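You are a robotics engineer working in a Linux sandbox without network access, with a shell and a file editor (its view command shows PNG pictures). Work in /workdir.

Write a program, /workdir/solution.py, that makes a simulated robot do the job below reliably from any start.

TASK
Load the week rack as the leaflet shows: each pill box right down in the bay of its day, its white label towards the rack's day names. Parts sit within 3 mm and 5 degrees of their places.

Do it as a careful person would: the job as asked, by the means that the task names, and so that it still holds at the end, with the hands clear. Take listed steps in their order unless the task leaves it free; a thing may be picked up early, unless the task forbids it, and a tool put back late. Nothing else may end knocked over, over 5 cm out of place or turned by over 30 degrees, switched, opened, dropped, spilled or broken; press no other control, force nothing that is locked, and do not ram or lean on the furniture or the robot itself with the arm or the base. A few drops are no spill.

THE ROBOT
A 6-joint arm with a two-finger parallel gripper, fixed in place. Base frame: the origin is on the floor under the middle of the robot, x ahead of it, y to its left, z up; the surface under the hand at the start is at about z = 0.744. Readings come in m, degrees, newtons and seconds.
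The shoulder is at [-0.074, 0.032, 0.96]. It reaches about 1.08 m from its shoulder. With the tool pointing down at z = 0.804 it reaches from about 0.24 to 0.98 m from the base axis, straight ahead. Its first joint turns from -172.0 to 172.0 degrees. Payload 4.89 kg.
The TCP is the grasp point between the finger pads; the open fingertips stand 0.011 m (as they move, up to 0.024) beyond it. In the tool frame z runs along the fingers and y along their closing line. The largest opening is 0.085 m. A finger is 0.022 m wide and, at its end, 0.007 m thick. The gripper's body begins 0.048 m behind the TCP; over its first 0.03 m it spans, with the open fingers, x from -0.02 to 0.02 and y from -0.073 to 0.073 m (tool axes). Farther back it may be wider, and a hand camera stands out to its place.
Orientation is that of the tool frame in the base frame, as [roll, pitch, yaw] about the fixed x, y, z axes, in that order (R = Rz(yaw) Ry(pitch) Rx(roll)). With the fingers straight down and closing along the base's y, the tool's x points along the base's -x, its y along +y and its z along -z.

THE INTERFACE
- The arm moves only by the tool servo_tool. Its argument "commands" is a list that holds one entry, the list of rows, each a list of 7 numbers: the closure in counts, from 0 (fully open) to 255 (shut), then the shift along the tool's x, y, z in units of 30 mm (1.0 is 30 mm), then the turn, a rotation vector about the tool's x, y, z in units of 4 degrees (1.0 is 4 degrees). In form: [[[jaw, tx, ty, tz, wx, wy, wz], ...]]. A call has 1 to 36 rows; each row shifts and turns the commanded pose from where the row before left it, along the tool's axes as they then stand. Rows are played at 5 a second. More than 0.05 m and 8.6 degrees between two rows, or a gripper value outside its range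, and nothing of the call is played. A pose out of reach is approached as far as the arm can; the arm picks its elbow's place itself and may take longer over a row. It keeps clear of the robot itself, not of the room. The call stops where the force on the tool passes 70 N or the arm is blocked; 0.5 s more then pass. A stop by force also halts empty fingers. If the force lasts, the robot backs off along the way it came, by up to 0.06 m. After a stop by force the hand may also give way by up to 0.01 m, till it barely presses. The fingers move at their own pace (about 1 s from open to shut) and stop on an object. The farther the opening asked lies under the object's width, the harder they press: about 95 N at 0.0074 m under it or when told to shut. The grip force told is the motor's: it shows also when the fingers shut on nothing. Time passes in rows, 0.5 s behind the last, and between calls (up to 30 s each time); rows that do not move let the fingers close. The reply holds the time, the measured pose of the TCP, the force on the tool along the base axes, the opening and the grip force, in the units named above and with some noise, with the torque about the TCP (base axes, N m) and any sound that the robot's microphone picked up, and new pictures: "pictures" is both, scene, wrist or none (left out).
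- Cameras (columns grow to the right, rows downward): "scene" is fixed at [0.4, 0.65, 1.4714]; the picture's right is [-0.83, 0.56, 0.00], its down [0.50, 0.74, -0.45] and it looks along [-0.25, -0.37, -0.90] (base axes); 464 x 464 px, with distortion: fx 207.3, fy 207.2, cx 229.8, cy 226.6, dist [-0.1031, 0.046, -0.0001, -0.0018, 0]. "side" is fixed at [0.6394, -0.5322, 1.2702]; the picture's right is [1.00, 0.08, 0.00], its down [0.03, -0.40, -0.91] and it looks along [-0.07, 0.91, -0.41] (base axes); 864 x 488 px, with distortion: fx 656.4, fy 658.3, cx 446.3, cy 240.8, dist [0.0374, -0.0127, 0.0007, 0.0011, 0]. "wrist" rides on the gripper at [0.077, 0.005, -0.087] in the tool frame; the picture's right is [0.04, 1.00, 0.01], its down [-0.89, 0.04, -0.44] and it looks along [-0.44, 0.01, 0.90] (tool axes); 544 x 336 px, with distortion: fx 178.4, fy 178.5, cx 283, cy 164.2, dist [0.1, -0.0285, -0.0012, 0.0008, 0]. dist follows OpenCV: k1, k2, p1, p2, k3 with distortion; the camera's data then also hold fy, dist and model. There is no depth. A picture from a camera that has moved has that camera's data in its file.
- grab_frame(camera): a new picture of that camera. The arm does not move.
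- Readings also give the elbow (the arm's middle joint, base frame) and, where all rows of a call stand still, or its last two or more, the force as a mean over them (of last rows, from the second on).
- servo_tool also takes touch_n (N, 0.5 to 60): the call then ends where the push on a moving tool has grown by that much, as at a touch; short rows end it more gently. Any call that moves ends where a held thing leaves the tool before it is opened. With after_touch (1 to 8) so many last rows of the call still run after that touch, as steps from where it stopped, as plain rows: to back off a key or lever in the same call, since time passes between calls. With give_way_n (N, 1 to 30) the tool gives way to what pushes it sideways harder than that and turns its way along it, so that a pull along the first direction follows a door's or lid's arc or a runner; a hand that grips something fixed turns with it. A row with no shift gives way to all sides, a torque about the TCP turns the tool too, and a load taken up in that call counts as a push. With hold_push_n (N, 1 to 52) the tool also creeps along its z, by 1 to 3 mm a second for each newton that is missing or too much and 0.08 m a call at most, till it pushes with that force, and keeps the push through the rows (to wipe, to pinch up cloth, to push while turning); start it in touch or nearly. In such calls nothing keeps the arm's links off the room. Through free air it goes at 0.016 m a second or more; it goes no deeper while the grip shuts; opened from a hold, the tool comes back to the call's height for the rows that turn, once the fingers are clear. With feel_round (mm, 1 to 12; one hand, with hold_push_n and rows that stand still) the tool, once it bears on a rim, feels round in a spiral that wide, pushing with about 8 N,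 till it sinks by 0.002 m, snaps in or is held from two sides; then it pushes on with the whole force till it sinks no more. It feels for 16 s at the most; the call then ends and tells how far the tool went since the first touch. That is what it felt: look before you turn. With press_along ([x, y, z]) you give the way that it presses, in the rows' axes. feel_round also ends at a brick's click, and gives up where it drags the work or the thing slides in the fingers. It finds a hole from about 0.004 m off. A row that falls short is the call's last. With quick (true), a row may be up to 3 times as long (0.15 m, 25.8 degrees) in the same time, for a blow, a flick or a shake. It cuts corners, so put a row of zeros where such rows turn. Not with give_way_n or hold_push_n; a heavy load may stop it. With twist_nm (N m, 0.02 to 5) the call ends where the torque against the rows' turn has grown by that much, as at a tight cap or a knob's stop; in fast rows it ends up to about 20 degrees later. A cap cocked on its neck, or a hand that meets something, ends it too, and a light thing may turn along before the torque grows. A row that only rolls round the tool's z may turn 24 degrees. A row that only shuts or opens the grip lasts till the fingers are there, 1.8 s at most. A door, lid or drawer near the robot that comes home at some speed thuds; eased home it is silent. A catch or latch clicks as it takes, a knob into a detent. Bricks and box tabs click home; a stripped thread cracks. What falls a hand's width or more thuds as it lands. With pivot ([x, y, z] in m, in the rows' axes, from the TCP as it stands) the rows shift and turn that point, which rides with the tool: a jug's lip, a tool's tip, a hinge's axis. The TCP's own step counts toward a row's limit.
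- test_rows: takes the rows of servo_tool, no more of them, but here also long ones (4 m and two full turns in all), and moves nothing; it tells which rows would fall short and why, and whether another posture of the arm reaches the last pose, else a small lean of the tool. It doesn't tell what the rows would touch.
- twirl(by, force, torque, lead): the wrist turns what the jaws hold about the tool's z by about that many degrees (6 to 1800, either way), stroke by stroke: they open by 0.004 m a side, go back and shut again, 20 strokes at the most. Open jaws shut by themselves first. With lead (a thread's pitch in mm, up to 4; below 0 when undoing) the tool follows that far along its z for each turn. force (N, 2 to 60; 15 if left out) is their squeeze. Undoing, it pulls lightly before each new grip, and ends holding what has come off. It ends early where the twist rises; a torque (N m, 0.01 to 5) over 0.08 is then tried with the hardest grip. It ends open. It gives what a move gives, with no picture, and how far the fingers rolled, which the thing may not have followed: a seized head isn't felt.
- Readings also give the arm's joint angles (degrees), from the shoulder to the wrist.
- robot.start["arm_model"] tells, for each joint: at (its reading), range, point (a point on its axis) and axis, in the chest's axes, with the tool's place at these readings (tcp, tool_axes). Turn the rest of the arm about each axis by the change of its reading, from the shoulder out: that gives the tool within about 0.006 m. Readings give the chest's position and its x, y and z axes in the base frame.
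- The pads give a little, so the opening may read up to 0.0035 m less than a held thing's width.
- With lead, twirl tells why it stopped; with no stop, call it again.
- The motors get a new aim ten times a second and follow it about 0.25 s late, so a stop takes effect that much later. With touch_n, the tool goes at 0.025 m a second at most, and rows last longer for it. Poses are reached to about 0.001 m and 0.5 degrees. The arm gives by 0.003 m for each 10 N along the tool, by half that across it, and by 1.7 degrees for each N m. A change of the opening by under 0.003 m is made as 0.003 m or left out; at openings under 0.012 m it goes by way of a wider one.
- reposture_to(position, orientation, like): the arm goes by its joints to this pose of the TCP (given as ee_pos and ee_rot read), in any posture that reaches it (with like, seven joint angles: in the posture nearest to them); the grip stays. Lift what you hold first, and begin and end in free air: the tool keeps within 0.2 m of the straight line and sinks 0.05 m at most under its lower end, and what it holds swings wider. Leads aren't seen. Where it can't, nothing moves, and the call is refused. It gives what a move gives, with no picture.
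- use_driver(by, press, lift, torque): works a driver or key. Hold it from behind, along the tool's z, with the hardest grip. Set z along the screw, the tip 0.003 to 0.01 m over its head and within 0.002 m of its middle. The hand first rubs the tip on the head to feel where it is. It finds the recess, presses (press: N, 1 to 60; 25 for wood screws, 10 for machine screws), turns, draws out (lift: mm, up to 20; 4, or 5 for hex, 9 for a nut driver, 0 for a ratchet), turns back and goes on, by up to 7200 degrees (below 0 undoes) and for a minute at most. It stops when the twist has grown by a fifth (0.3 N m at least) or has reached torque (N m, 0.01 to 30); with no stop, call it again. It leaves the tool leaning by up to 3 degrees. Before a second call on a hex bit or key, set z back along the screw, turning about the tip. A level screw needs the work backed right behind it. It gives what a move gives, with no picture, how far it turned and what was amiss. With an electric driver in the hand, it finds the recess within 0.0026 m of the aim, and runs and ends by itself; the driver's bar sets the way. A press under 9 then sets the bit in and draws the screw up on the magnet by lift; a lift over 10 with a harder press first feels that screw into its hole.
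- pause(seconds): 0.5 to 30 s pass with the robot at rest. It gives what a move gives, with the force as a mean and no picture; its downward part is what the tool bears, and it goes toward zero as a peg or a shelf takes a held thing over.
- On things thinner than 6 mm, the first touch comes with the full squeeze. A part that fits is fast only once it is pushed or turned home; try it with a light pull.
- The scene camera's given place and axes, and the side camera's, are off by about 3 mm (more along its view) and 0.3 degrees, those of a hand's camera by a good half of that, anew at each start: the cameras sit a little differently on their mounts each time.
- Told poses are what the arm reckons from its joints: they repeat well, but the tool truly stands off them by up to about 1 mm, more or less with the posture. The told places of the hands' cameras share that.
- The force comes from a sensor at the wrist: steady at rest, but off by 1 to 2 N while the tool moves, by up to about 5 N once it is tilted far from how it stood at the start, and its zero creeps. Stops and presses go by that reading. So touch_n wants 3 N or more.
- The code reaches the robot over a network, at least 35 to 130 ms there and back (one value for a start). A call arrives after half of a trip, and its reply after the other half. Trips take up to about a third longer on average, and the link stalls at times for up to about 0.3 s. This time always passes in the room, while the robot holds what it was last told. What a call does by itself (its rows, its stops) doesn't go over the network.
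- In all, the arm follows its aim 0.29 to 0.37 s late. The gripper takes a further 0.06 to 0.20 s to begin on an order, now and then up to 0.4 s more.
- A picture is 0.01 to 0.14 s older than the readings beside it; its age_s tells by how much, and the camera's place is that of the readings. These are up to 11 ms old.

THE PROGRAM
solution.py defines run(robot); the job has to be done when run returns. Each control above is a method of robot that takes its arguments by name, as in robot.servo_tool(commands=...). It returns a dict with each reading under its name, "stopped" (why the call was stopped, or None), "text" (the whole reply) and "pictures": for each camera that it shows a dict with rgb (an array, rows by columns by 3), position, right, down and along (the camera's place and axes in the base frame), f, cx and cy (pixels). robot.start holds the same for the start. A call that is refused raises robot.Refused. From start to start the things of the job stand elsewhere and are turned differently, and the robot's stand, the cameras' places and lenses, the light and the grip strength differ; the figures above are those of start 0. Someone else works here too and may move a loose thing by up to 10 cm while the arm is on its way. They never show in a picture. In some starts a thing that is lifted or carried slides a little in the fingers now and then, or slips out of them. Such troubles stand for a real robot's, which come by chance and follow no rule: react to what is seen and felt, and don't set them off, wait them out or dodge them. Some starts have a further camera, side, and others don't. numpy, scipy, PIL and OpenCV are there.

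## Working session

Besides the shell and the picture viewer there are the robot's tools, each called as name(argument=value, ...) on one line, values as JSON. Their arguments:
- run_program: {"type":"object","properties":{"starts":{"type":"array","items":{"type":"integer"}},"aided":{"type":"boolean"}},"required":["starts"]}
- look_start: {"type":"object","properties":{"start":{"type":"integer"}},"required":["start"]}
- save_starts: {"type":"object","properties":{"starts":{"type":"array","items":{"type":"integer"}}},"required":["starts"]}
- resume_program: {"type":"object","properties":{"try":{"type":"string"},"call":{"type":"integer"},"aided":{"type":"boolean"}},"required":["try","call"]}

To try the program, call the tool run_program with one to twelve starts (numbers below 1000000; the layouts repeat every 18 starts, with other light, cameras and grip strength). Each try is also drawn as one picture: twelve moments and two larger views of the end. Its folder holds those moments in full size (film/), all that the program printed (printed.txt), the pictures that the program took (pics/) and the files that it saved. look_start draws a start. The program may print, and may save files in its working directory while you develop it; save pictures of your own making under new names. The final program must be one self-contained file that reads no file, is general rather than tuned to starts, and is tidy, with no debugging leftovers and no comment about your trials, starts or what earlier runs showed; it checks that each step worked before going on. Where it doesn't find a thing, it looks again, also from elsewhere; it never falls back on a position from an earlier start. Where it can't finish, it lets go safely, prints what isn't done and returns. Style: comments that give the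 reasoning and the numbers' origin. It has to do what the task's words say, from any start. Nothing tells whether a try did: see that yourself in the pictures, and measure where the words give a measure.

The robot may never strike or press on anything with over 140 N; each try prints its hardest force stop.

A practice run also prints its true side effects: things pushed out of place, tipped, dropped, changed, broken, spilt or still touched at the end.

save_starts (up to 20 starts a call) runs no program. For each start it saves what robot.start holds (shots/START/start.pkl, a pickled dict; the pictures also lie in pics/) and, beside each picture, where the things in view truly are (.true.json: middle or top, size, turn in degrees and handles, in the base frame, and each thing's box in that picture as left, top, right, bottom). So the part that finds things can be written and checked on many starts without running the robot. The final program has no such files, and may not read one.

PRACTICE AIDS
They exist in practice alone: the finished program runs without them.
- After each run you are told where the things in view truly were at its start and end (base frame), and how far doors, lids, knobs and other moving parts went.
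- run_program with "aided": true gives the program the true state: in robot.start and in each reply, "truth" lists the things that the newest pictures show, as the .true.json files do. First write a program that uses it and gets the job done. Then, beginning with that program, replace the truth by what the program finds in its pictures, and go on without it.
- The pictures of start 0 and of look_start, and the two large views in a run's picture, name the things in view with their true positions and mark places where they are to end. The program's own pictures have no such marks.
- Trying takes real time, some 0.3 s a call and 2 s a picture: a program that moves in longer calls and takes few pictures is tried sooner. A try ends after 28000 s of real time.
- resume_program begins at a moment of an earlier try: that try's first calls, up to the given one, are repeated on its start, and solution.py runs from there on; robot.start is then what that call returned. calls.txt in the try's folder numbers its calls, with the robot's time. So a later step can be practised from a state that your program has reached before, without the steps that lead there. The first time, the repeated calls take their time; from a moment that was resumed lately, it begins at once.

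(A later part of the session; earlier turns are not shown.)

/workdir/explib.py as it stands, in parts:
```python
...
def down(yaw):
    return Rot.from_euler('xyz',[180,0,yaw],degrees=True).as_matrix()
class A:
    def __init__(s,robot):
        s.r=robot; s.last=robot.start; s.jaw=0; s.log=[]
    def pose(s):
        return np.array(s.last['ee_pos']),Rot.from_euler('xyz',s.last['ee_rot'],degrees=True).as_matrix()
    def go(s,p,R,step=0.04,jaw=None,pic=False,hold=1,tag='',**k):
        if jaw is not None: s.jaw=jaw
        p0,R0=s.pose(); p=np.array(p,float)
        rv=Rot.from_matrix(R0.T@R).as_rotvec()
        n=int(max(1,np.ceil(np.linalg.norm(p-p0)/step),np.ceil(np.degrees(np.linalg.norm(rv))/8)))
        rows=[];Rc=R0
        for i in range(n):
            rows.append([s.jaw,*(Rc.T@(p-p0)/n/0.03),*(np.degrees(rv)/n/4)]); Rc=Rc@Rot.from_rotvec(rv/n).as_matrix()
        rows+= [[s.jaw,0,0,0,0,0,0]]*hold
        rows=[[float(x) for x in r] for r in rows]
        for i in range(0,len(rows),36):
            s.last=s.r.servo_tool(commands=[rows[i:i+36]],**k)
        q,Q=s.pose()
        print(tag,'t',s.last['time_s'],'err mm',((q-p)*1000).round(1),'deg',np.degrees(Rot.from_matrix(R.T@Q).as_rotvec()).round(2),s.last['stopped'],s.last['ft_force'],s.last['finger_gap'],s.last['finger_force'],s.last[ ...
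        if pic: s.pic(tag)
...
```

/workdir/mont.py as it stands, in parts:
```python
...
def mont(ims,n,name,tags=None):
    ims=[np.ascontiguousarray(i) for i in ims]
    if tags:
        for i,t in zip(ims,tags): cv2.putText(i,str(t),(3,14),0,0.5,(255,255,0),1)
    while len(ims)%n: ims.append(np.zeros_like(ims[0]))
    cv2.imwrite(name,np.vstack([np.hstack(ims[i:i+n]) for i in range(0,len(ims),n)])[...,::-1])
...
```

View /workdir/pics/m.png

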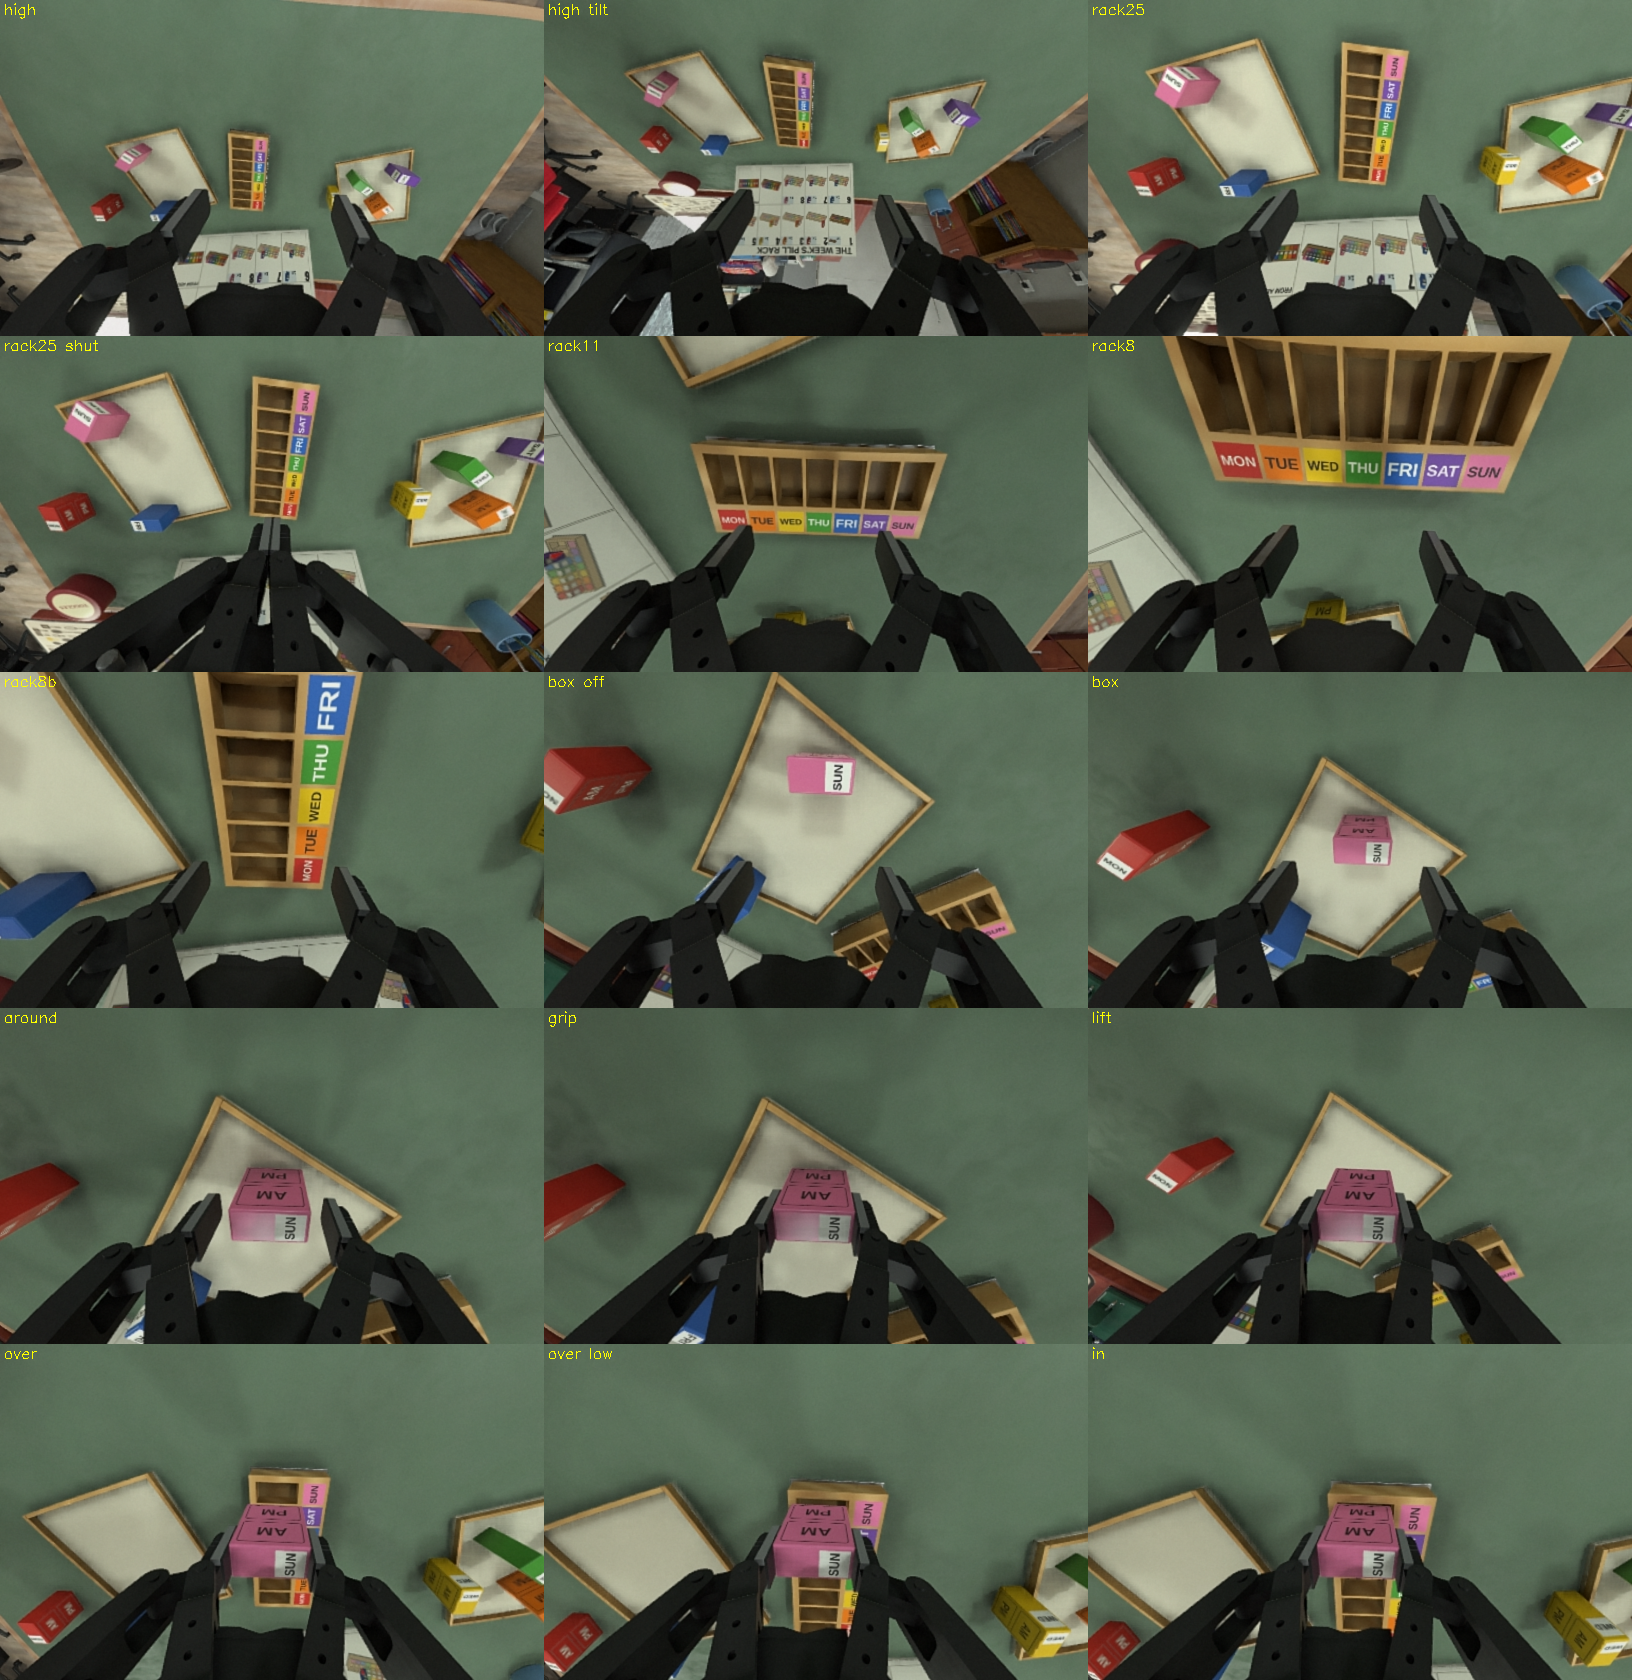

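```bash
cd /workdir; cat > cam.py <<'E'
import numpy as np,cv2
class Cam:
    def __init__(s,p):
        s.rgb=p['rgb']; s.c=np.array(p['position'],float); R=np.array([p['right'],p['down'],p['along']],float)
        u,_,v=np.linalg.svd(R); s.R=u@v; s.p=p; s.d=np.array(p['dist'])
    def proj(s,X):
        Y=(X-s.c)@s.R.T; x=Y[...,0]/Y[...,2]; y=Y[...,1]/Y[...,2]; r=x*x+y*y; k1,k2,p1,p2,k3=s.d
        g=1+k1*r+k2*r*r+k3*r**3
        return np.stack([(x*g+2*p1*x*y+p2*(r+2*x*x))*s.p['f']+s.p['cx'],(y*g+p1*(r+2*y*y)+2*p2*x*y)*s.p['fy']+s.p['cy']],-1)
    def rect(s,o,ex,ey,w,h,res):
        u,v=np.meshgrid(np.arange(-w/2,w/2,res),np.arange(-h/2,h/2,res))
        uv=s.proj(o+u[...,None]*ex+v[...,None]*ey).astype(np.float32)
        return cv2.remap(s.rgb,uv[...,0],uv[...,1],cv2.INTER_CUBIC)
E
python3 - <<'E'
import pickle,numpy as np,cv2
from cam import *; from mont import mont
L={l['tag']:l for l in pickle.load(open('runs/003_start0/log.pkl','rb'))}
print(L['rack8']['reply']['truth'][:2]); print([t for t in L['high tilt']['reply']['truth'] if 'pill box'!=t['name'][-8:]])
a=np.radians(-148); ex=np.array([np.cos(a),np.sin(a),0]); ey=np.array([-np.sin(a),np.cos(a),0])
ims=[]
for t in ('rack11','rack8','rack8b','rack25'):
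    c=Cam(L[t]['reply']['pictures']['wrist'])
    im=c.rect(np.array([.584,.381,.776]),ex,-ey,.26,.13,0.00028)
    for k in range(-12,13): cv2.line(im,(int((k*.01+.13)/.00028),0),(int((k*.01+.13)/.00028),16 if k%5==0 else 8),(255,255,255))
    for k in range(-6,7): cv2.line(im,(0,int((k*.01+.065)/.00028)),(16 if k%5==0 else 8,int((k*.01+.065)/.00028)),(255,255,255))
    ims.append(im)
mont(ims,2,'pics/m.png')
E
```

```text
[{'name': 'week rack', 'centre': [0.584, 0.381, 0.76], 'size': [0.234, 0.101, 0.032], 'yaw': -148.0, 'tilt': 0, 'foot_top_z': [0.744, 0.776]}, {'name': 'monday pill box', 'centre': [0.905, 0.137, 0.774], 'size': [0.026, 0.05, 0.06], 'yaw': 123.0, 'tilt': 0, 'foot_top_z': [0.744, 0.804]}]
[{'name': 'week rack', 'centre': [0.584, 0.381, 0.76], 'size': [0.234, 0.101, 0.032], 'yaw': -148.0, 'tilt': 0, 'foot_top_z': [0.744, 0.776]}]
```

View /workdir/pics/m.png

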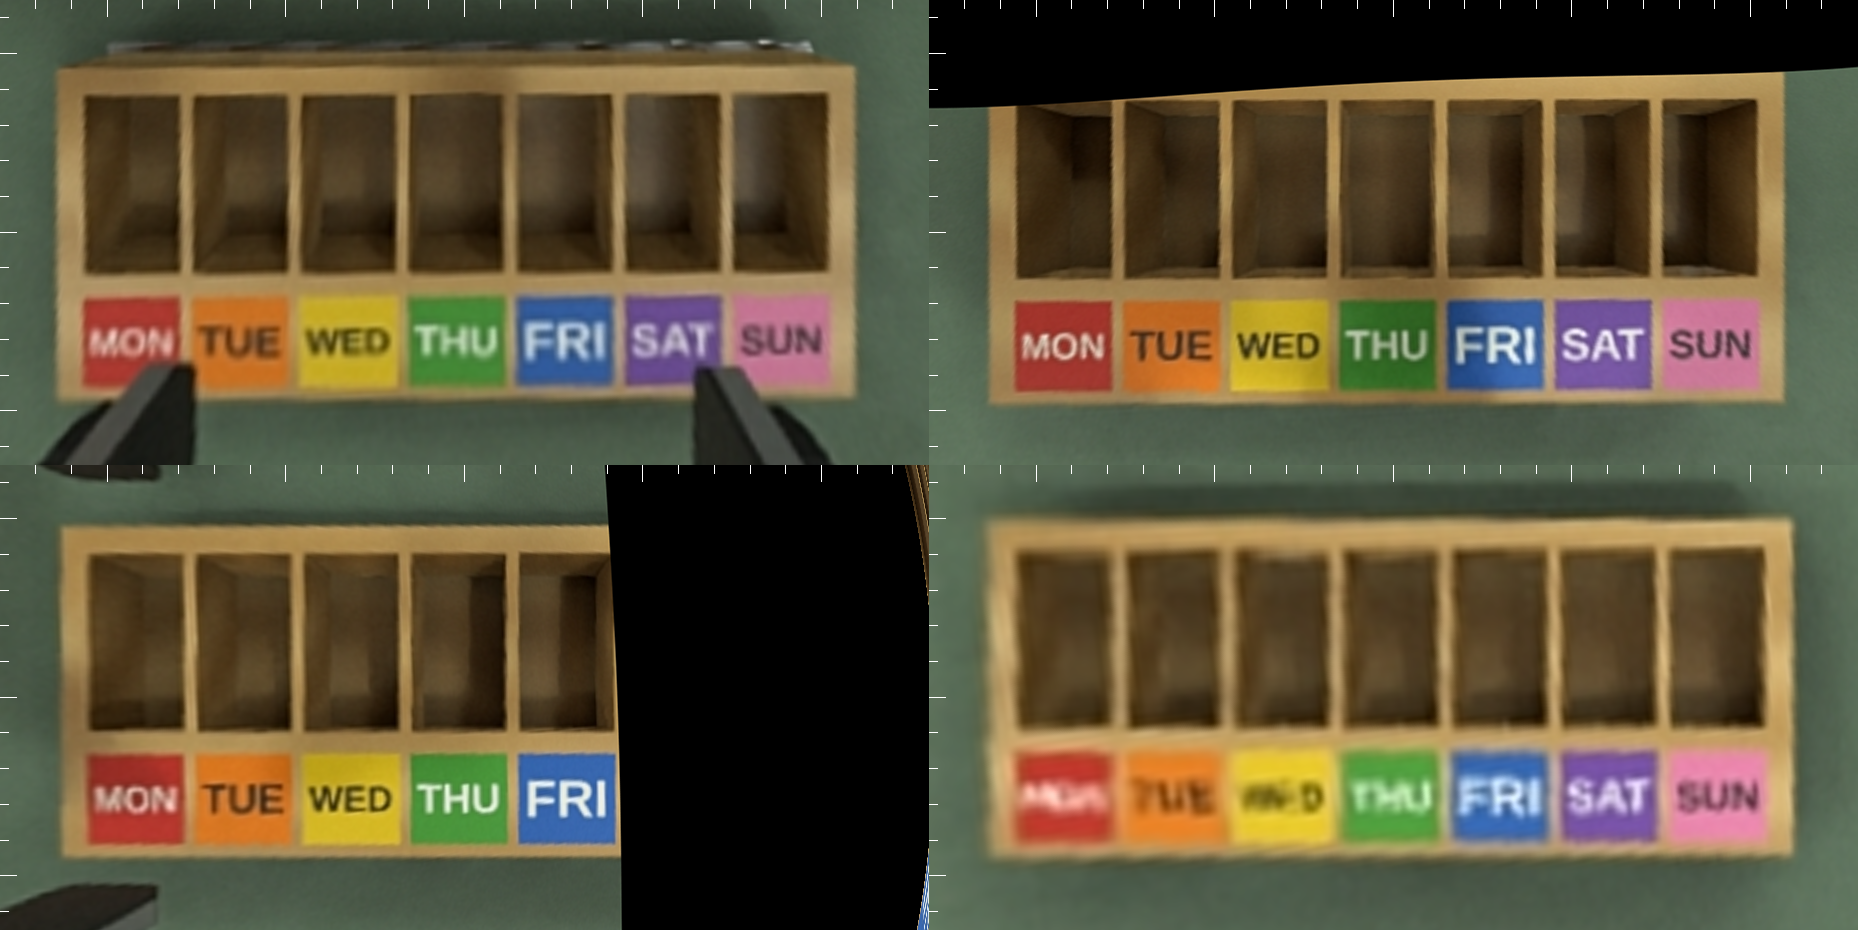

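```bash
cd /workdir; python3 - <<'E'
s=open('explib.py').read()
s=s.replace("s.jaw=0; s.log=[]","s.jaw=0; s.log=[]; s.cmd=s.pose()")
s=s.replace("p0,R0=s.pose(); p=","p0,R0=s.cmd; p=")
s=s.replace("        q,Q=s.pose()\n","        q,Q=s.pose(); s.cmd=(p,R)\n        if s.last['stopped']:\n            d=(p-p0); s.cmd=(p0+d*((q-p0)@d)/max(d@d,1e-12),R)\n        if 'hold_push_n' in k: s.cmd=(q,R)\n")
s=s.replace(",s.last['joint angles'])",",s.last['ft_torque'])")
open('explib.py','w').write(s)
E
cat explib.py > solution.py; cat >> solution.py <<'E'
def run(robot):
    a=A(robot)
    T={t['name'].split()[0]:t for t in robot.start['truth']}
    rk=T['week']; c=np.array(rk['centre']); z0=rk['foot_top_z'][0]
    bx=T['sunday']; p=np.array(bx['centre']); top=bx['foot_top_z'][1]
    R=down(bx['yaw'])
    a.go([p[0],p[1],top+0.04],R,jaw=40)
    for j in range(5): a.go([p[0],p[1],top+0.04],R,tag='still')
    for j in range(5): a.go([p[0],p[1],top+0.04-0.002*(j+1)],R,tag='dz')
    a.go([p[0],p[1],top-0.005],R,tag='around',step=0.01)
    for j in (108,112,116,120): a.go([p[0],p[1],top-0.005],R,tag=f'grip{j}',jaw=j,hold=2)
    a.go([p[0],p[1],top+0.08],R,tag='lift',step=0.015)
    ry=np.radians(rk['yaw']); ex=np.array([np.cos(ry),np.sin(ry),0]); ey=np.array([-np.sin(ry),np.cos(ry),0])
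    R=down(rk['yaw'])
    for dx,dy in ((0,0),(.0015,0),(0,.0015),(-.0015,-.0015)):
        q=c+ex*(3*0.0306+dx)+ey*(0.013+dy)
        a.go([q[0],q[1],top+0.035],R,tag=f'over {dx} {dy}')
        a.go([q[0],q[1],top-0.015],R,tag='in',step=0.003,touch_n=5)
        if a.last['ee_pos'][2]>0.825:
            a.go(a.cmd[0],R,tag='feel',hold=5,hold_push_n=10,feel_round=3)
            print(a.last['text'].split('chest axes')[1])
        e=np.array(a.last['ee_pos'])-c; print('   rack frame',e@ex,e@ey,a.last['ee_pos'][2])
        a.go(a.cmd[0],R,tag='rest')
        a.go(a.cmd[0]+[0,0,.035],R,tag='out',step=0.005)
E
```

```text
(no output)
```

run_program(starts=[0], aided=true)

```text
start 0: the program ran to its end; ended at 98 s after 37 calls; force stops 0; side effects: pr sunday is still touched; picture: runs/004_start0/film.png
truly, at the start (base frame, m): week rack middle [0.584, 0.381, 0.76], turned -148.0 degrees; monday pill box middle [0.905, 0.137, 0.774], turned 123.0 degrees; tuesday pill box middle [0.43, 0.716, 0.779], turned -97.0 degrees; wednesday pill box middle [0.492, 0.612, 0.774], turned -49.0 degrees; thursday pill box middle [0.411, 0.62, 0.779], turned -178.0 degrees; friday pill box middle [0.816, 0.264, 0.779], turned 38.0 degrees; saturday pill box middle [0.331, 0.682, 0.779], turned 21.0 degrees; sunday pill box middle [0.704, 0.139, 0.779], turned -96.0 degrees
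truly, at the end (base frame, m): week rack middle [0.584, 0.38, 0.76], turned -148.0 degrees; monday pill box middle [0.905, 0.137, 0.774], turned 123.0 degrees; tuesday pill box middle [0.43, 0.716, 0.779], turned -97.0 degrees; wednesday pill box middle [0.492, 0.612, 0.774], turned -49.0 degrees; thursday pill box middle [0.411, 0.62, 0.779], turned -178.0 degrees; friday pill box middle [0.816, 0.264, 0.779], turned 38.0 degrees; saturday pill box middle [0.331, 0.682, 0.779], turned 21.0 degrees; sunday pill box middle [0.515, 0.327, 0.838], turned -148.0 degrees; chemist tray middle [0.733, 0.216, 0.751], turned -37.0 degrees; pill box tray middle [0.415, 0.698, 0.751], turned -39.0 degrees; pill rack leaflet middle [0.857, 0.565, 0.877], turned -48.0 degrees
3 -0.4  0.1] stopped in row 6: it sank and bears again, or is held from two sides; the commanded pose is now the measured one [0.8, -0.2, 0.3] 0.0497 43.9 [0.11, 0.06, -0.02]
: [[1.0, 0.0, 0.0], [0.0, 1.0, 0.0], [0.0, 0.0, 1.0]]
stopped in row 6: it sank and bears again, or is held from two sides; the commanded pose is now the measured one
   rack frame 0.0946351652324168 0.015389460725872063 0.8085
rest t 56.4 err mm [0. 0. 0.] deg [ 0.3 -0.4  0.1] None [0.1, -0.6, -0.1] 0.0497 43.7 [0.03, 0.02, 0.0]
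out t 58.9 err mm [-0.1  0.1  0.2] deg [ 0.3 -0.4  0.1] None [0.5, -0.4, -1.1] 0.0497 43.4 [0.03, 0.07, 0.0]
over 0 0.0015 t 60.0 err mm [-0.4  0.3  0.4] deg [ 0.3 -0.4  0.1] None [-0.3, 0.1, -0.6] 0.0497 44.4 [-0.02, -0.04, -0.01]
in t 62.0 err mm [-0.1  0.5 37.4] deg [ 0.3 -0.4  0.1] stopped in row 7: the force on the tool changed by as much as was asked; the commanded pose now lies on the row's line, as far along as the tool got [-0.1, -0.1, 0.6] 0.0497 44.2 [0.04, -0.03, 0.0]
feel t 69.7 err mm [ -1.7  -1.9 -23. ] deg [ 0.2 -0.1  0.1] stopped in row 6: it sank and bears again, or is held from two sides; the commanded pose is now the measured one [0.7, 0.1, 0.7] 0.0497 44.1 [0.09, -0.01, 0.01]
: [[1.0, 0.0, 0.0], [0.0, 1.0, 0.0], [0.0, 0.0, 1.0]]
stopped in row 6: it sank and bears again, or is held from two sides; the commanded pose is now the measured one
   rack frame 0.09425358790749228 0.015156225340256154 0.8084
rest t 70.8 err mm [0.1 0.  0. ] deg [ 0.2 -0.1  0.1] None [0.3, -0.3, 0.3] 0.0497 44.2 [0.07, 0.01, 0.0]
out t 73.3 err mm [-0.3 -0.3  0.3] deg [ 0.2 -0.1  0.1] None [0.0, 0.1, -1.2] 0.0497 44.5 [-0.04, 0.0, -0.01]
over -0.0015 -0.0015 t 74.5 err mm [-0.3 -0.1  0.3] deg [ 0.2 -0.1  0. ] None [-0.3, -0.4, -0.5] 0.0497 44.5 [0.06, -0.04, -0.02]
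in t 76.5 err mm [-0.2  0.  37.4] deg [ 0.2 -0.1  0.1] stopped in row 7: the force on the tool changed by as much as was asked; the commanded pose now lies on the row's line, as far along as the tool got [-0.2, 0.1, 0.4] 0.0497 43.9 [-0.02, -0.04, -0.01]
feel t 93.8 err mm [ 0.1  3.7 -0.5] deg [0.1 0.2 0.2] None [-0.7, 0.0, 6.7] 0.0497 44.3 [-0.05, -0.1, -0.02]
: [[1.0, 0.0, 0.0002], [0.0, 1.0, 0.0001], [-0.0002, -0.0001, 1.0]]
   rack frame 0.08826523431158215 0.008403476180813723 0.8309
rest t 95.0 err mm [ 0.1 -0.3  0. ] deg [0.1 0.  0.2] None [-0.7, 0.7, 6.8] 0.0497 44.4 [0.07, -0.2, 0.02]
out t 97.5 err mm [-0.4 -0.4 -3.2] deg [-0.1  0.7  0.2] None [0.0, 0.1, -1.0] 0.0497 43.8 [-0.01, 0.01, -0.02]
```

save_starts(starts=[18,19,20,21,22,23,24,25,26,27,28,29,30,31,32,33,34,35,49,1003])

```text
shots/18: start.pkl, pics/000_scene.true.json, pics/000_wrist.true.json, pics/000_side.true.json
shots/19: start.pkl, pics/000_scene.true.json, pics/000_wrist.true.json, pics/000_side.true.json
shots/20: start.pkl, pics/000_scene.true.json, pics/000_wrist.true.json, pics/000_side.true.json
shots/21: start.pkl, pics/000_scene.true.json, pics/000_wrist.true.json, pics/000_side.true.json
shots/22: start.pkl, pics/000_scene.true.json, pics/000_wrist.true.json, pics/000_side.true.json
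shots/23: start.pkl, pics/000_scene.true.json, pics/000_wrist.true.json, pics/000_side.true.json
shots/24: start.pkl, pics/000_scene.true.json, pics/000_wrist.true.json, pics/000_side.true.json
shots/25: start.pkl, pics/000_scene.true.json, pics/000_wrist.true.json, pics/000_side.true.json
shots/26: start.pkl, pics/000_scene.true.json, pics/000_wrist.true.json, pics/000_side.true.json
shots/27: start.pkl, pics/000_scene.true.json, pics/000_wrist.true.json, pics/000_side.true.json
shots/28: start.pkl, pics/000_scene.true.json, pics/000_wrist.true.json, pics/000_side.true.json
shots/29: start.pkl, pics/000_scene.true.json, pics/000_wrist.true.json, pics/000_side.true.json
shots/30: start.pkl, pics/000_scene.true.json, pics/000_wrist.true.json, pics/000_side.true.json
shots/31: start.pkl, pics/000_scene.true.json, pics/000_wrist.true.json, pics/000_side.true.json
shots/32: start.pkl, pics/000_scene.true.json, pics/000_wrist.true.json, pics/000_side.true.json
shots/33: start.pkl, pics/000_scene.true.json, pics/000_wrist.true.json, pics/000_side.true.json
shots/34: start.pkl, pics/000_scene.true.json, pics/000_wrist.true.json, pics/000_side.true.json
shots/35: start.pkl, pics/000_scene.true.json, pics/000_wrist.true.json, pics/000_side.true.json
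shots/49: start.pkl, pics/000_scene.true.json, pics/000_wrist.true.json, pics/000_side.true.json
shots/1003: start.pkl, pics/000_scene.true.json, pics/000_wrist.true.json, pics/000_side.true.json
```

```bash
cd /workdir; head -28 runs/004_start0/printed.txt | sed 's/the force on the tool changed.*tool got//' | cut -c1-170; python3 - <<'E'
import pickle,json,glob,numpy as np
for i in (0,18,13,31,49,1003):
    T={}
    s=pickle.load(open(f'shots/{i}/start.pkl','rb'))
    for f in glob.glob(f'shots/{i}/pics/*.true.json'):
        for t in json.load(open(f))['things']: T[t['name']]=t
    print(i,s['ee_pos'],s['pictures']['wrist']['f'],list(s['pictures']),T['week rack']['size'],' '.join(f"{n[:3]}{t['centre']}{t['yaw']:.0f}" for n,t in T.items()))
for i in list(range(18,36)):
    T={}
    s=pickle.load(open(f'shots/{i}/start.pkl','rb'))
    for f in glob.glob(f'shots/{i}/pics/*.true.json'):
        for t in json.load(open(f))['things']: T[t['name']]=t
    print(i,s['pictures']['wrist']['f'],len(s['pictures']),T['week rack']['size'][0],T['week rack']['foot_top_z'][0],max(t['tilt'] for t in T.values()),round(max(np.hypot(t['centre'][0]-.06,t['centre'][1]) for t in T.values()),3),end=' | ')
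E
```

```text
 t 4.9 err mm [-1.4 -1.4  0.1] deg [ 0.2 -0.2  0.2] None [-0.2, -0.1, 0.0] 0.0725 0.3 [0.01, -0.03, -0.02]
still t 6.1 err mm [-1.6 -1.1  0.3] deg [ 0.2 -0.2  0.2] None [-0.5, -0.1, -0.2] 0.0725 0.1 [0.0, -0.07, -0.01]
still t 7.2 err mm [-1.6 -1.1  0.2] deg [ 0.2 -0.2  0.2] None [-0.4, 0.2, -0.2] 0.0725 0.1 [-0.05, -0.06, -0.01]
still t 8.3 err mm [-1.6 -1.1  0.2] deg [ 0.2 -0.2  0.2] None [-0.3, -0.4, 0.0] 0.0725 0.0 [0.03, -0.03, 0.0]
still t 9.5 err mm [-1.6 -1.1  0.2] deg [ 0.2 -0.2  0.2] None [-0.4, 0.0, -0.2] 0.0725 0.0 [-0.03, -0.05, -0.01]
still t 10.6 err mm [-1.6 -1.1  0.2] deg [ 0.2 -0.2  0.2] None [-0.4, 0.0, 0.2] 0.0725 0.0 [-0.02, -0.04, -0.01]
dz t 11.7 err mm [-0.5 -1.7  0.4] deg [ 0.2 -0.2  0.2] None [-0.4, 0.4, 0.1] 0.0725 0.0 [-0.07, -0.04, -0.01]
dz t 12.9 err mm [-0.7 -1.8  0.4] deg [ 0.2 -0.2  0.2] None [0.1, -0.1, 0.1] 0.0725 0.1 [0.01, 0.03, -0.01]
dz t 14.0 err mm [-0.6 -1.6  0.4] deg [ 0.2 -0.2  0.2] None [-0.3, -0.1, 0.1] 0.0725 0.1 [0.0, -0.02, -0.01]
dz t 15.1 err mm [-0.5 -1.5  0.1] deg [ 0.2 -0.2  0.2] None [0.2, -0.2, 0.6] 0.0725 0.1 [0.02, 0.04, 0.0]
dz t 16.3 err mm [-0.6 -1.5  0.4] deg [ 0.2 -0.2  0.2] None [-0.3, -0.2, 1.1] 0.0725 0.0 [0.02, -0.04, 0.0]
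around t 18.0 err mm [-1.2 -1.1  0.6] deg [ 0.2 -0.2  0.2] None [-0.2, -0.1, 0.1] 0.0725 0.1 [-0.01, -0.01, 0.01]
grip108 t 19.9 err mm [-1.2 -1.   0.6] deg [ 0.2 -0.2  0.2] None [0.0, 0.1, 0.2] 0.0497 1.4 [-0.01, 0.0, 0.0]
grip112 t 21.5 err mm [-1.2 -1.   0.8] deg [ 0.2 -0.2  0.2] None [0.5, -0.1, 0.9] 0.0497 21.0 [0.01, 0.08, 0.0]
grip116 t 22.8 err mm [-1.2 -1.   0.8] deg [ 0.2 -0.2  0.2] None [0.2, 0.1, 0.5] 0.0497 20.4 [-0.01, 0.03, 0.01]
grip120 t 24.3 err mm [-1.2 -1.   0.8] deg [ 0.2 -0.2  0.2] None [-0.2, -0.2, 0.6] 0.0497 43.5 [0.01, -0.03, 0.01]
lift t 26.5 err mm [-0.9 -1.2  0.4] deg [-0.3 -0.   0.2] None [0.1, -0.1, -1.3] 0.0497 43.9 [0.0, 0.03, -0.02]
over 0 0 t 28.8 err mm [-0.7 -0.3  1. ] deg [-0.1 -0.   0.1] None [0.4, -0.2, -0.5] 0.0497 44.5 [0.01, 0.06, 0.01]
in t 31.0 err mm [-0.5 -1.6 35.1] deg [ 0.1  0.1 -0. ] stopped in row 8:  [0.0, -1.3, -1.9] 0.0497 43.9 [-0.12, 0.0, 0.03]
feel t 40.4 err mm [ -0.9  -3.9 -20.4] deg [-0.5 -0.5  0.3] stopped in row 6: it sank and bears again, or is held from two sides; the commanded pose is now the measured o
: [[1.0, -0.0001, 0.0], [0.0001, 1.0, 0.0], [0.0, 0.0, 1.0]]
stopped in row 6: it sank and bears again, or is held from two sides; the commanded pose is now the measured one
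   rack frame 0.09467752331887883 0.015834663817181266 0.8087
rest t 41.5 err mm [0.  0.1 0. ] deg [-0.4 -0.5  0.3] None [-0.5, -1.3, -0.4] 0.0497 44.1 [-0.03, -0.02, -0.03]
out t 44.1 err mm [0.  0.  0.4] deg [-0.5 -0.6  0.2] None [-0.3, -0.3, -1.2] 0.0497 44.4 [0.04, -0.03, -0.01]
over 0.0015 0 t 45.2 err mm [-0.1 -0.2 -0.2] deg [-0.5 -0.6  0.3] None [0.0, -0.1, -1.0] 0.0497 44.3 [0.02, 0.0, 0.0]
in t 47.2 err mm [ 0.1 -0.2 36.9] deg [-0.5 -0.6  0.3] stopped in row 7:  [0.2, 0.0, 0.5] 0.0497 44.3 [0.02, 0.02, 0.0]
feel t 55.2 err mm [  0.1  -2.7 -22.4] deg [ 0.3 -0.4  0.1] stopped in row 6: it sank and bears again, or is held from two sides; the commanded pose is now the measured o
0 [0.0515, 0.5444, 1.0121] 178.4 ['scene', 'wrist', 'side'] [0.234, 0.101, 0.032] wee[0.584, 0.381, 0.76]-148 mon[0.905, 0.137, 0.774]123 tue[0.43, 0.716, 0.779]-97 wed[0.492, 0.612, 0.774]-49 thu[0.411, 0.62, 0.779]-178 fri[0.816, 0.264, 0.779]38 sat[0.331, 0.682, 0.779]21 sun[0.704, 0.139, 0.779]-96
18 [0.0801, 0.5934, 1.0879] 153.1 ['scene', 'wrist', 'side'] [0.234, 0.101, 0.032] wee[0.584, 0.381, 0.76]-148 mon[0.905, 0.137, 0.774]123 tue[0.43, 0.716, 0.779]-97 wed[0.492, 0.612, 0.774]-49 thu[0.411, 0.62, 0.779]-178 fri[0.816, 0.264, 0.779]38 sat[0.331, 0.682, 0.779]21 sun[0.704, 0.139, 0.779]-96
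13 [0.2624, 0.5903, 0.9989] 152.6 ['scene', 'wrist', 'side'] [0.23, 0.099, 0.031] wee[0.495, 0.675, 0.765]-107 mon[0.799, 0.523, 0.784]-171 tue[0.66, 0.494, 0.784]-80 wed[0.417, 0.893, 0.778]54 thu[0.206, 0.891, 0.784]102 fri[0.346, 0.818, 0.778]57 sat[0.744, 0.572, 0.784]-161 sun[0.252, 0.995, 0.784]177 pil[0.244, 0.951, 0.756]-48
31 [0.3038, 0.4961, 1.0026] 150.6 ['scene', 'wrist', 'side'] [0.23, 0.099, 0.031] wee[0.495, 0.675, 0.765]-107 mon[0.799, 0.523, 0.784]-171 tue[0.66, 0.494, 0.784]-80 wed[0.417, 0.893, 0.778]54 thu[0.206, 0.891, 0.784]102 fri[0.346, 0.818, 0.778]57 sat[0.744, 0.572, 0.784]-161 sun[0.252, 0.995, 0.784]177
49 [0.464, 0.3877, 1.0532] 155.9 ['scene', 'wrist', 'side'] [0.23, 0.099, 0.031] wee[0.495, 0.675, 0.765]-107 mon[0.799, 0.523, 0.784]-171 tue[0.66, 0.494, 0.784]-80 wed[0.417, 0.893, 0.778]54 thu[0.206, 0.891, 0.784]102 fri[0.346, 0.818, 0.778]57 sat[0.744, 0.572, 0.784]-161 sun[0.252, 0.995, 0.784]177 che[0.709, 0.533, 0.756]-78
1003 [-0.0531, 0.5567, 1.0348] 182.5 ['scene', 'wrist', 'side'] [0.23, 0.099, 0.031] wee[0.495, 0.675, 0.765]-107 mon[0.799, 0.523, 0.784]-171 tue[0.66, 0.494, 0.784]-80 wed[0.417, 0.893, 0.778]54 thu[0.206, 0.891, 0.784]102 fri[0.346, 0.818, 0.778]57 sat[0.744, 0.572, 0.784]-161 sun[0.252, 0.995, 0.784]177
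18 153.1 3 0.234 0.744 0 0.856 | 19 151.9 3 0.232 0.746 0 0.898 | 20 192.2 3 0.23 0.739 0 0.81 | 21 147.3 3 0.233 0.741 0 0.889 | 22 167.4 3 0.222 0.747 0 0.961 | 23 148.0 3 0.228 0.732 0 0.953 | 24 200.6 3 0.226 0.733 0 0.903 | 25 190.9 3 0.218 0.733 0 0.968 | 26 131.7 3 0.22 0.731 0 0.992 | 27 197.7 3 0.231 0.748 0 0.921 | 28 129.2 3 0.221 0.743 0 0.909 | 29 149.5 3 0.233 0.748 0 0.929 | 30 149.7 3 0.23 0.74 0 0.97 | 31 150.6 3 0.23 0.749 0 1.013 | 32 181.8 3 0.231 0.748 0 0.981 | 33 170.6 3 0.228 0.747 0 0.968 | 34 216.6 3 0.226 0.741 0 0.995 | 35 123.4 3 0.22 0.74 0 0.908 | 
```

```bash
cd /workdir; cat > explib2.py <<'E'
import numpy as np, pickle, cv2
from scipy.spatial.transform import Rotation as Rot
UP=np.array([0,0,1.])
def unit(v): return v/np.linalg.norm(v)
def turn(v): return Rot.from_rotvec(v).as_matrix()
def heading(a): return np.array([np.cos(a),np.sin(a),0])
B=np.array([.06,0,.96])
def wrist(p,z):
    w=p-.242*z-B; q1=np.arctan2(w[1],w[0])-np.arcsin(.133/np.hypot(w[0],w[1])); n=heading(q1+np.pi/2)
    a=unit(np.cross(z,n)); v=w-.1*a-.133*n
    return a,np.linalg.norm(v)/.817
def frame(p,z,roll):
    x=turn(z*roll)@-wrist(p,z)[0]; return np.column_stack([x,np.cross(z,x),z])
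def rollof(p,R):
    a=-wrist(p,R[:,2])[0]; return np.arctan2(np.cross(a,R[:,0])@R[:,2],a@R[:,0])
class A:
    def __init__(s,robot):
        s.r=robot; s.last=robot.start; s.jaw=0; s.log=[]
    def pose(s):
        return np.array(s.last['ee_pos']),Rot.from_euler('xyz',s.last['ee_rot'],degrees=True).as_matrix()
    def go(s,p,R,step=0.04,jaw=None,pic=False,hold=1,tag='',**k):
        if jaw is not None: s.jaw=jaw
        p0,R0=s.pose(); p=np.array(p,float); r0,r1=rollof(p0,R0),np.clip(rollof(p,R),-3.02,3.02)
        n=int(max(1,np.ceil(np.linalg.norm(p-p0)/step)))
        while True:
            P=[(p0,R0)]
            for t in np.arange(1,n+1)/n:
                q=p0+t*(p-p0); P.append((q,frame(q,unit(R0[:,2]*(1-t)+R[:,2]*t),r0+t*(r1-r0))))
            rows=np.array([[s.jaw,*(a[1].T@(b[0]-a[0])/.03),*np.degrees(Rot.from_matrix(a[1].T@b[1]).as_rotvec())/4] for a,b in zip(P,P[1:])])
            if np.linalg.norm(rows[:,4:],axis=1).max()<2.05: break
            n+=1
        rows=rows.tolist()+[[s.jaw,0,0,0,0,0,0]]*hold
        for i in range(0,len(rows),36):
            s.last=s.r.servo_tool(commands=[rows[i:i+36]],**k)
        q,Q=s.pose()
        print(tag,'err',((q-p)*1000).round(1),np.degrees(Rot.from_matrix(R.T@Q).as_rotvec()).round(1),s.last['stopped'],'roll',round(np.degrees(r1),1),'stretch',round(wrist(p,R[:,2])[1],3),s.last['joint angles'],file=open('out.txt','a'))
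        if pic: s.pic(tag)
    def pic(s,tag):
        g=s.r.grab_frame(camera='wrist')
        s.log.append(dict(tag=tag,reply=g,last={k:v for k,v in s.last.items()}))
        pickle.dump(s.log,open('log.pkl','wb'))
        return g
E
cat explib2.py > solution.py; cat >> solution.py <<'E'
def leaning(p,roll):
    out=unit((p-B)*[1,1,0])
    for t in np.radians(np.arange(0,60,2)):
        z=out*np.sin(t)-UP*np.cos(t)
        if wrist(p,z)[1]<0.985: break
    return frame(p,z,roll)
def run(robot):
    a=A(robot)
    T={t['name'].split()[0]:t for t in robot.start['truth']}
    rk=T['week']; c=np.array(rk['centre']); z0=rk['foot_top_z'][0]; c[2]=z0
    out=unit((c-B)*[1,1,0])
    p=B+out*.45+UP*.19
    a.go(p,frame(p,unit(out*.4-UP),0),pic=True,tag='over')
    for h,roll in ((.2,0),(.12,-2.6),(.12,-1.1),(.12,.5),(.12,2.05)):
        p=c+UP*h
        a.go(p,frame(p,-UP,roll),pic=True,tag='rack')
    p=c+UP*.1; a.go(p,frame(p,unit(out*.45-UP),0),pic=True,tag='rack')
    p=c+UP*.1; a.go(p,frame(p,unit(-out*.35-UP),0),pic=True,tag='rack')
    bs=sorted([t for t in T.values() if t['name'].endswith('day pill box')],key=lambda t:np.arctan2(t['centre'][1],t['centre'][0]))
    for i,t in enumerate(bs):
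        q=np.array(t['centre']); o=unit((q-B)*[1,1,0])
        if i in (1,5):
            p=q+UP*.17-o*.06; a.go(p,leaning(p,0),pic=True,tag='group')
        p=q+UP*.08; a.go(p,leaning(p,(i%3-1)*.8),pic=True,tag=t['name'][:3])
E
```

```text
(no output)
```

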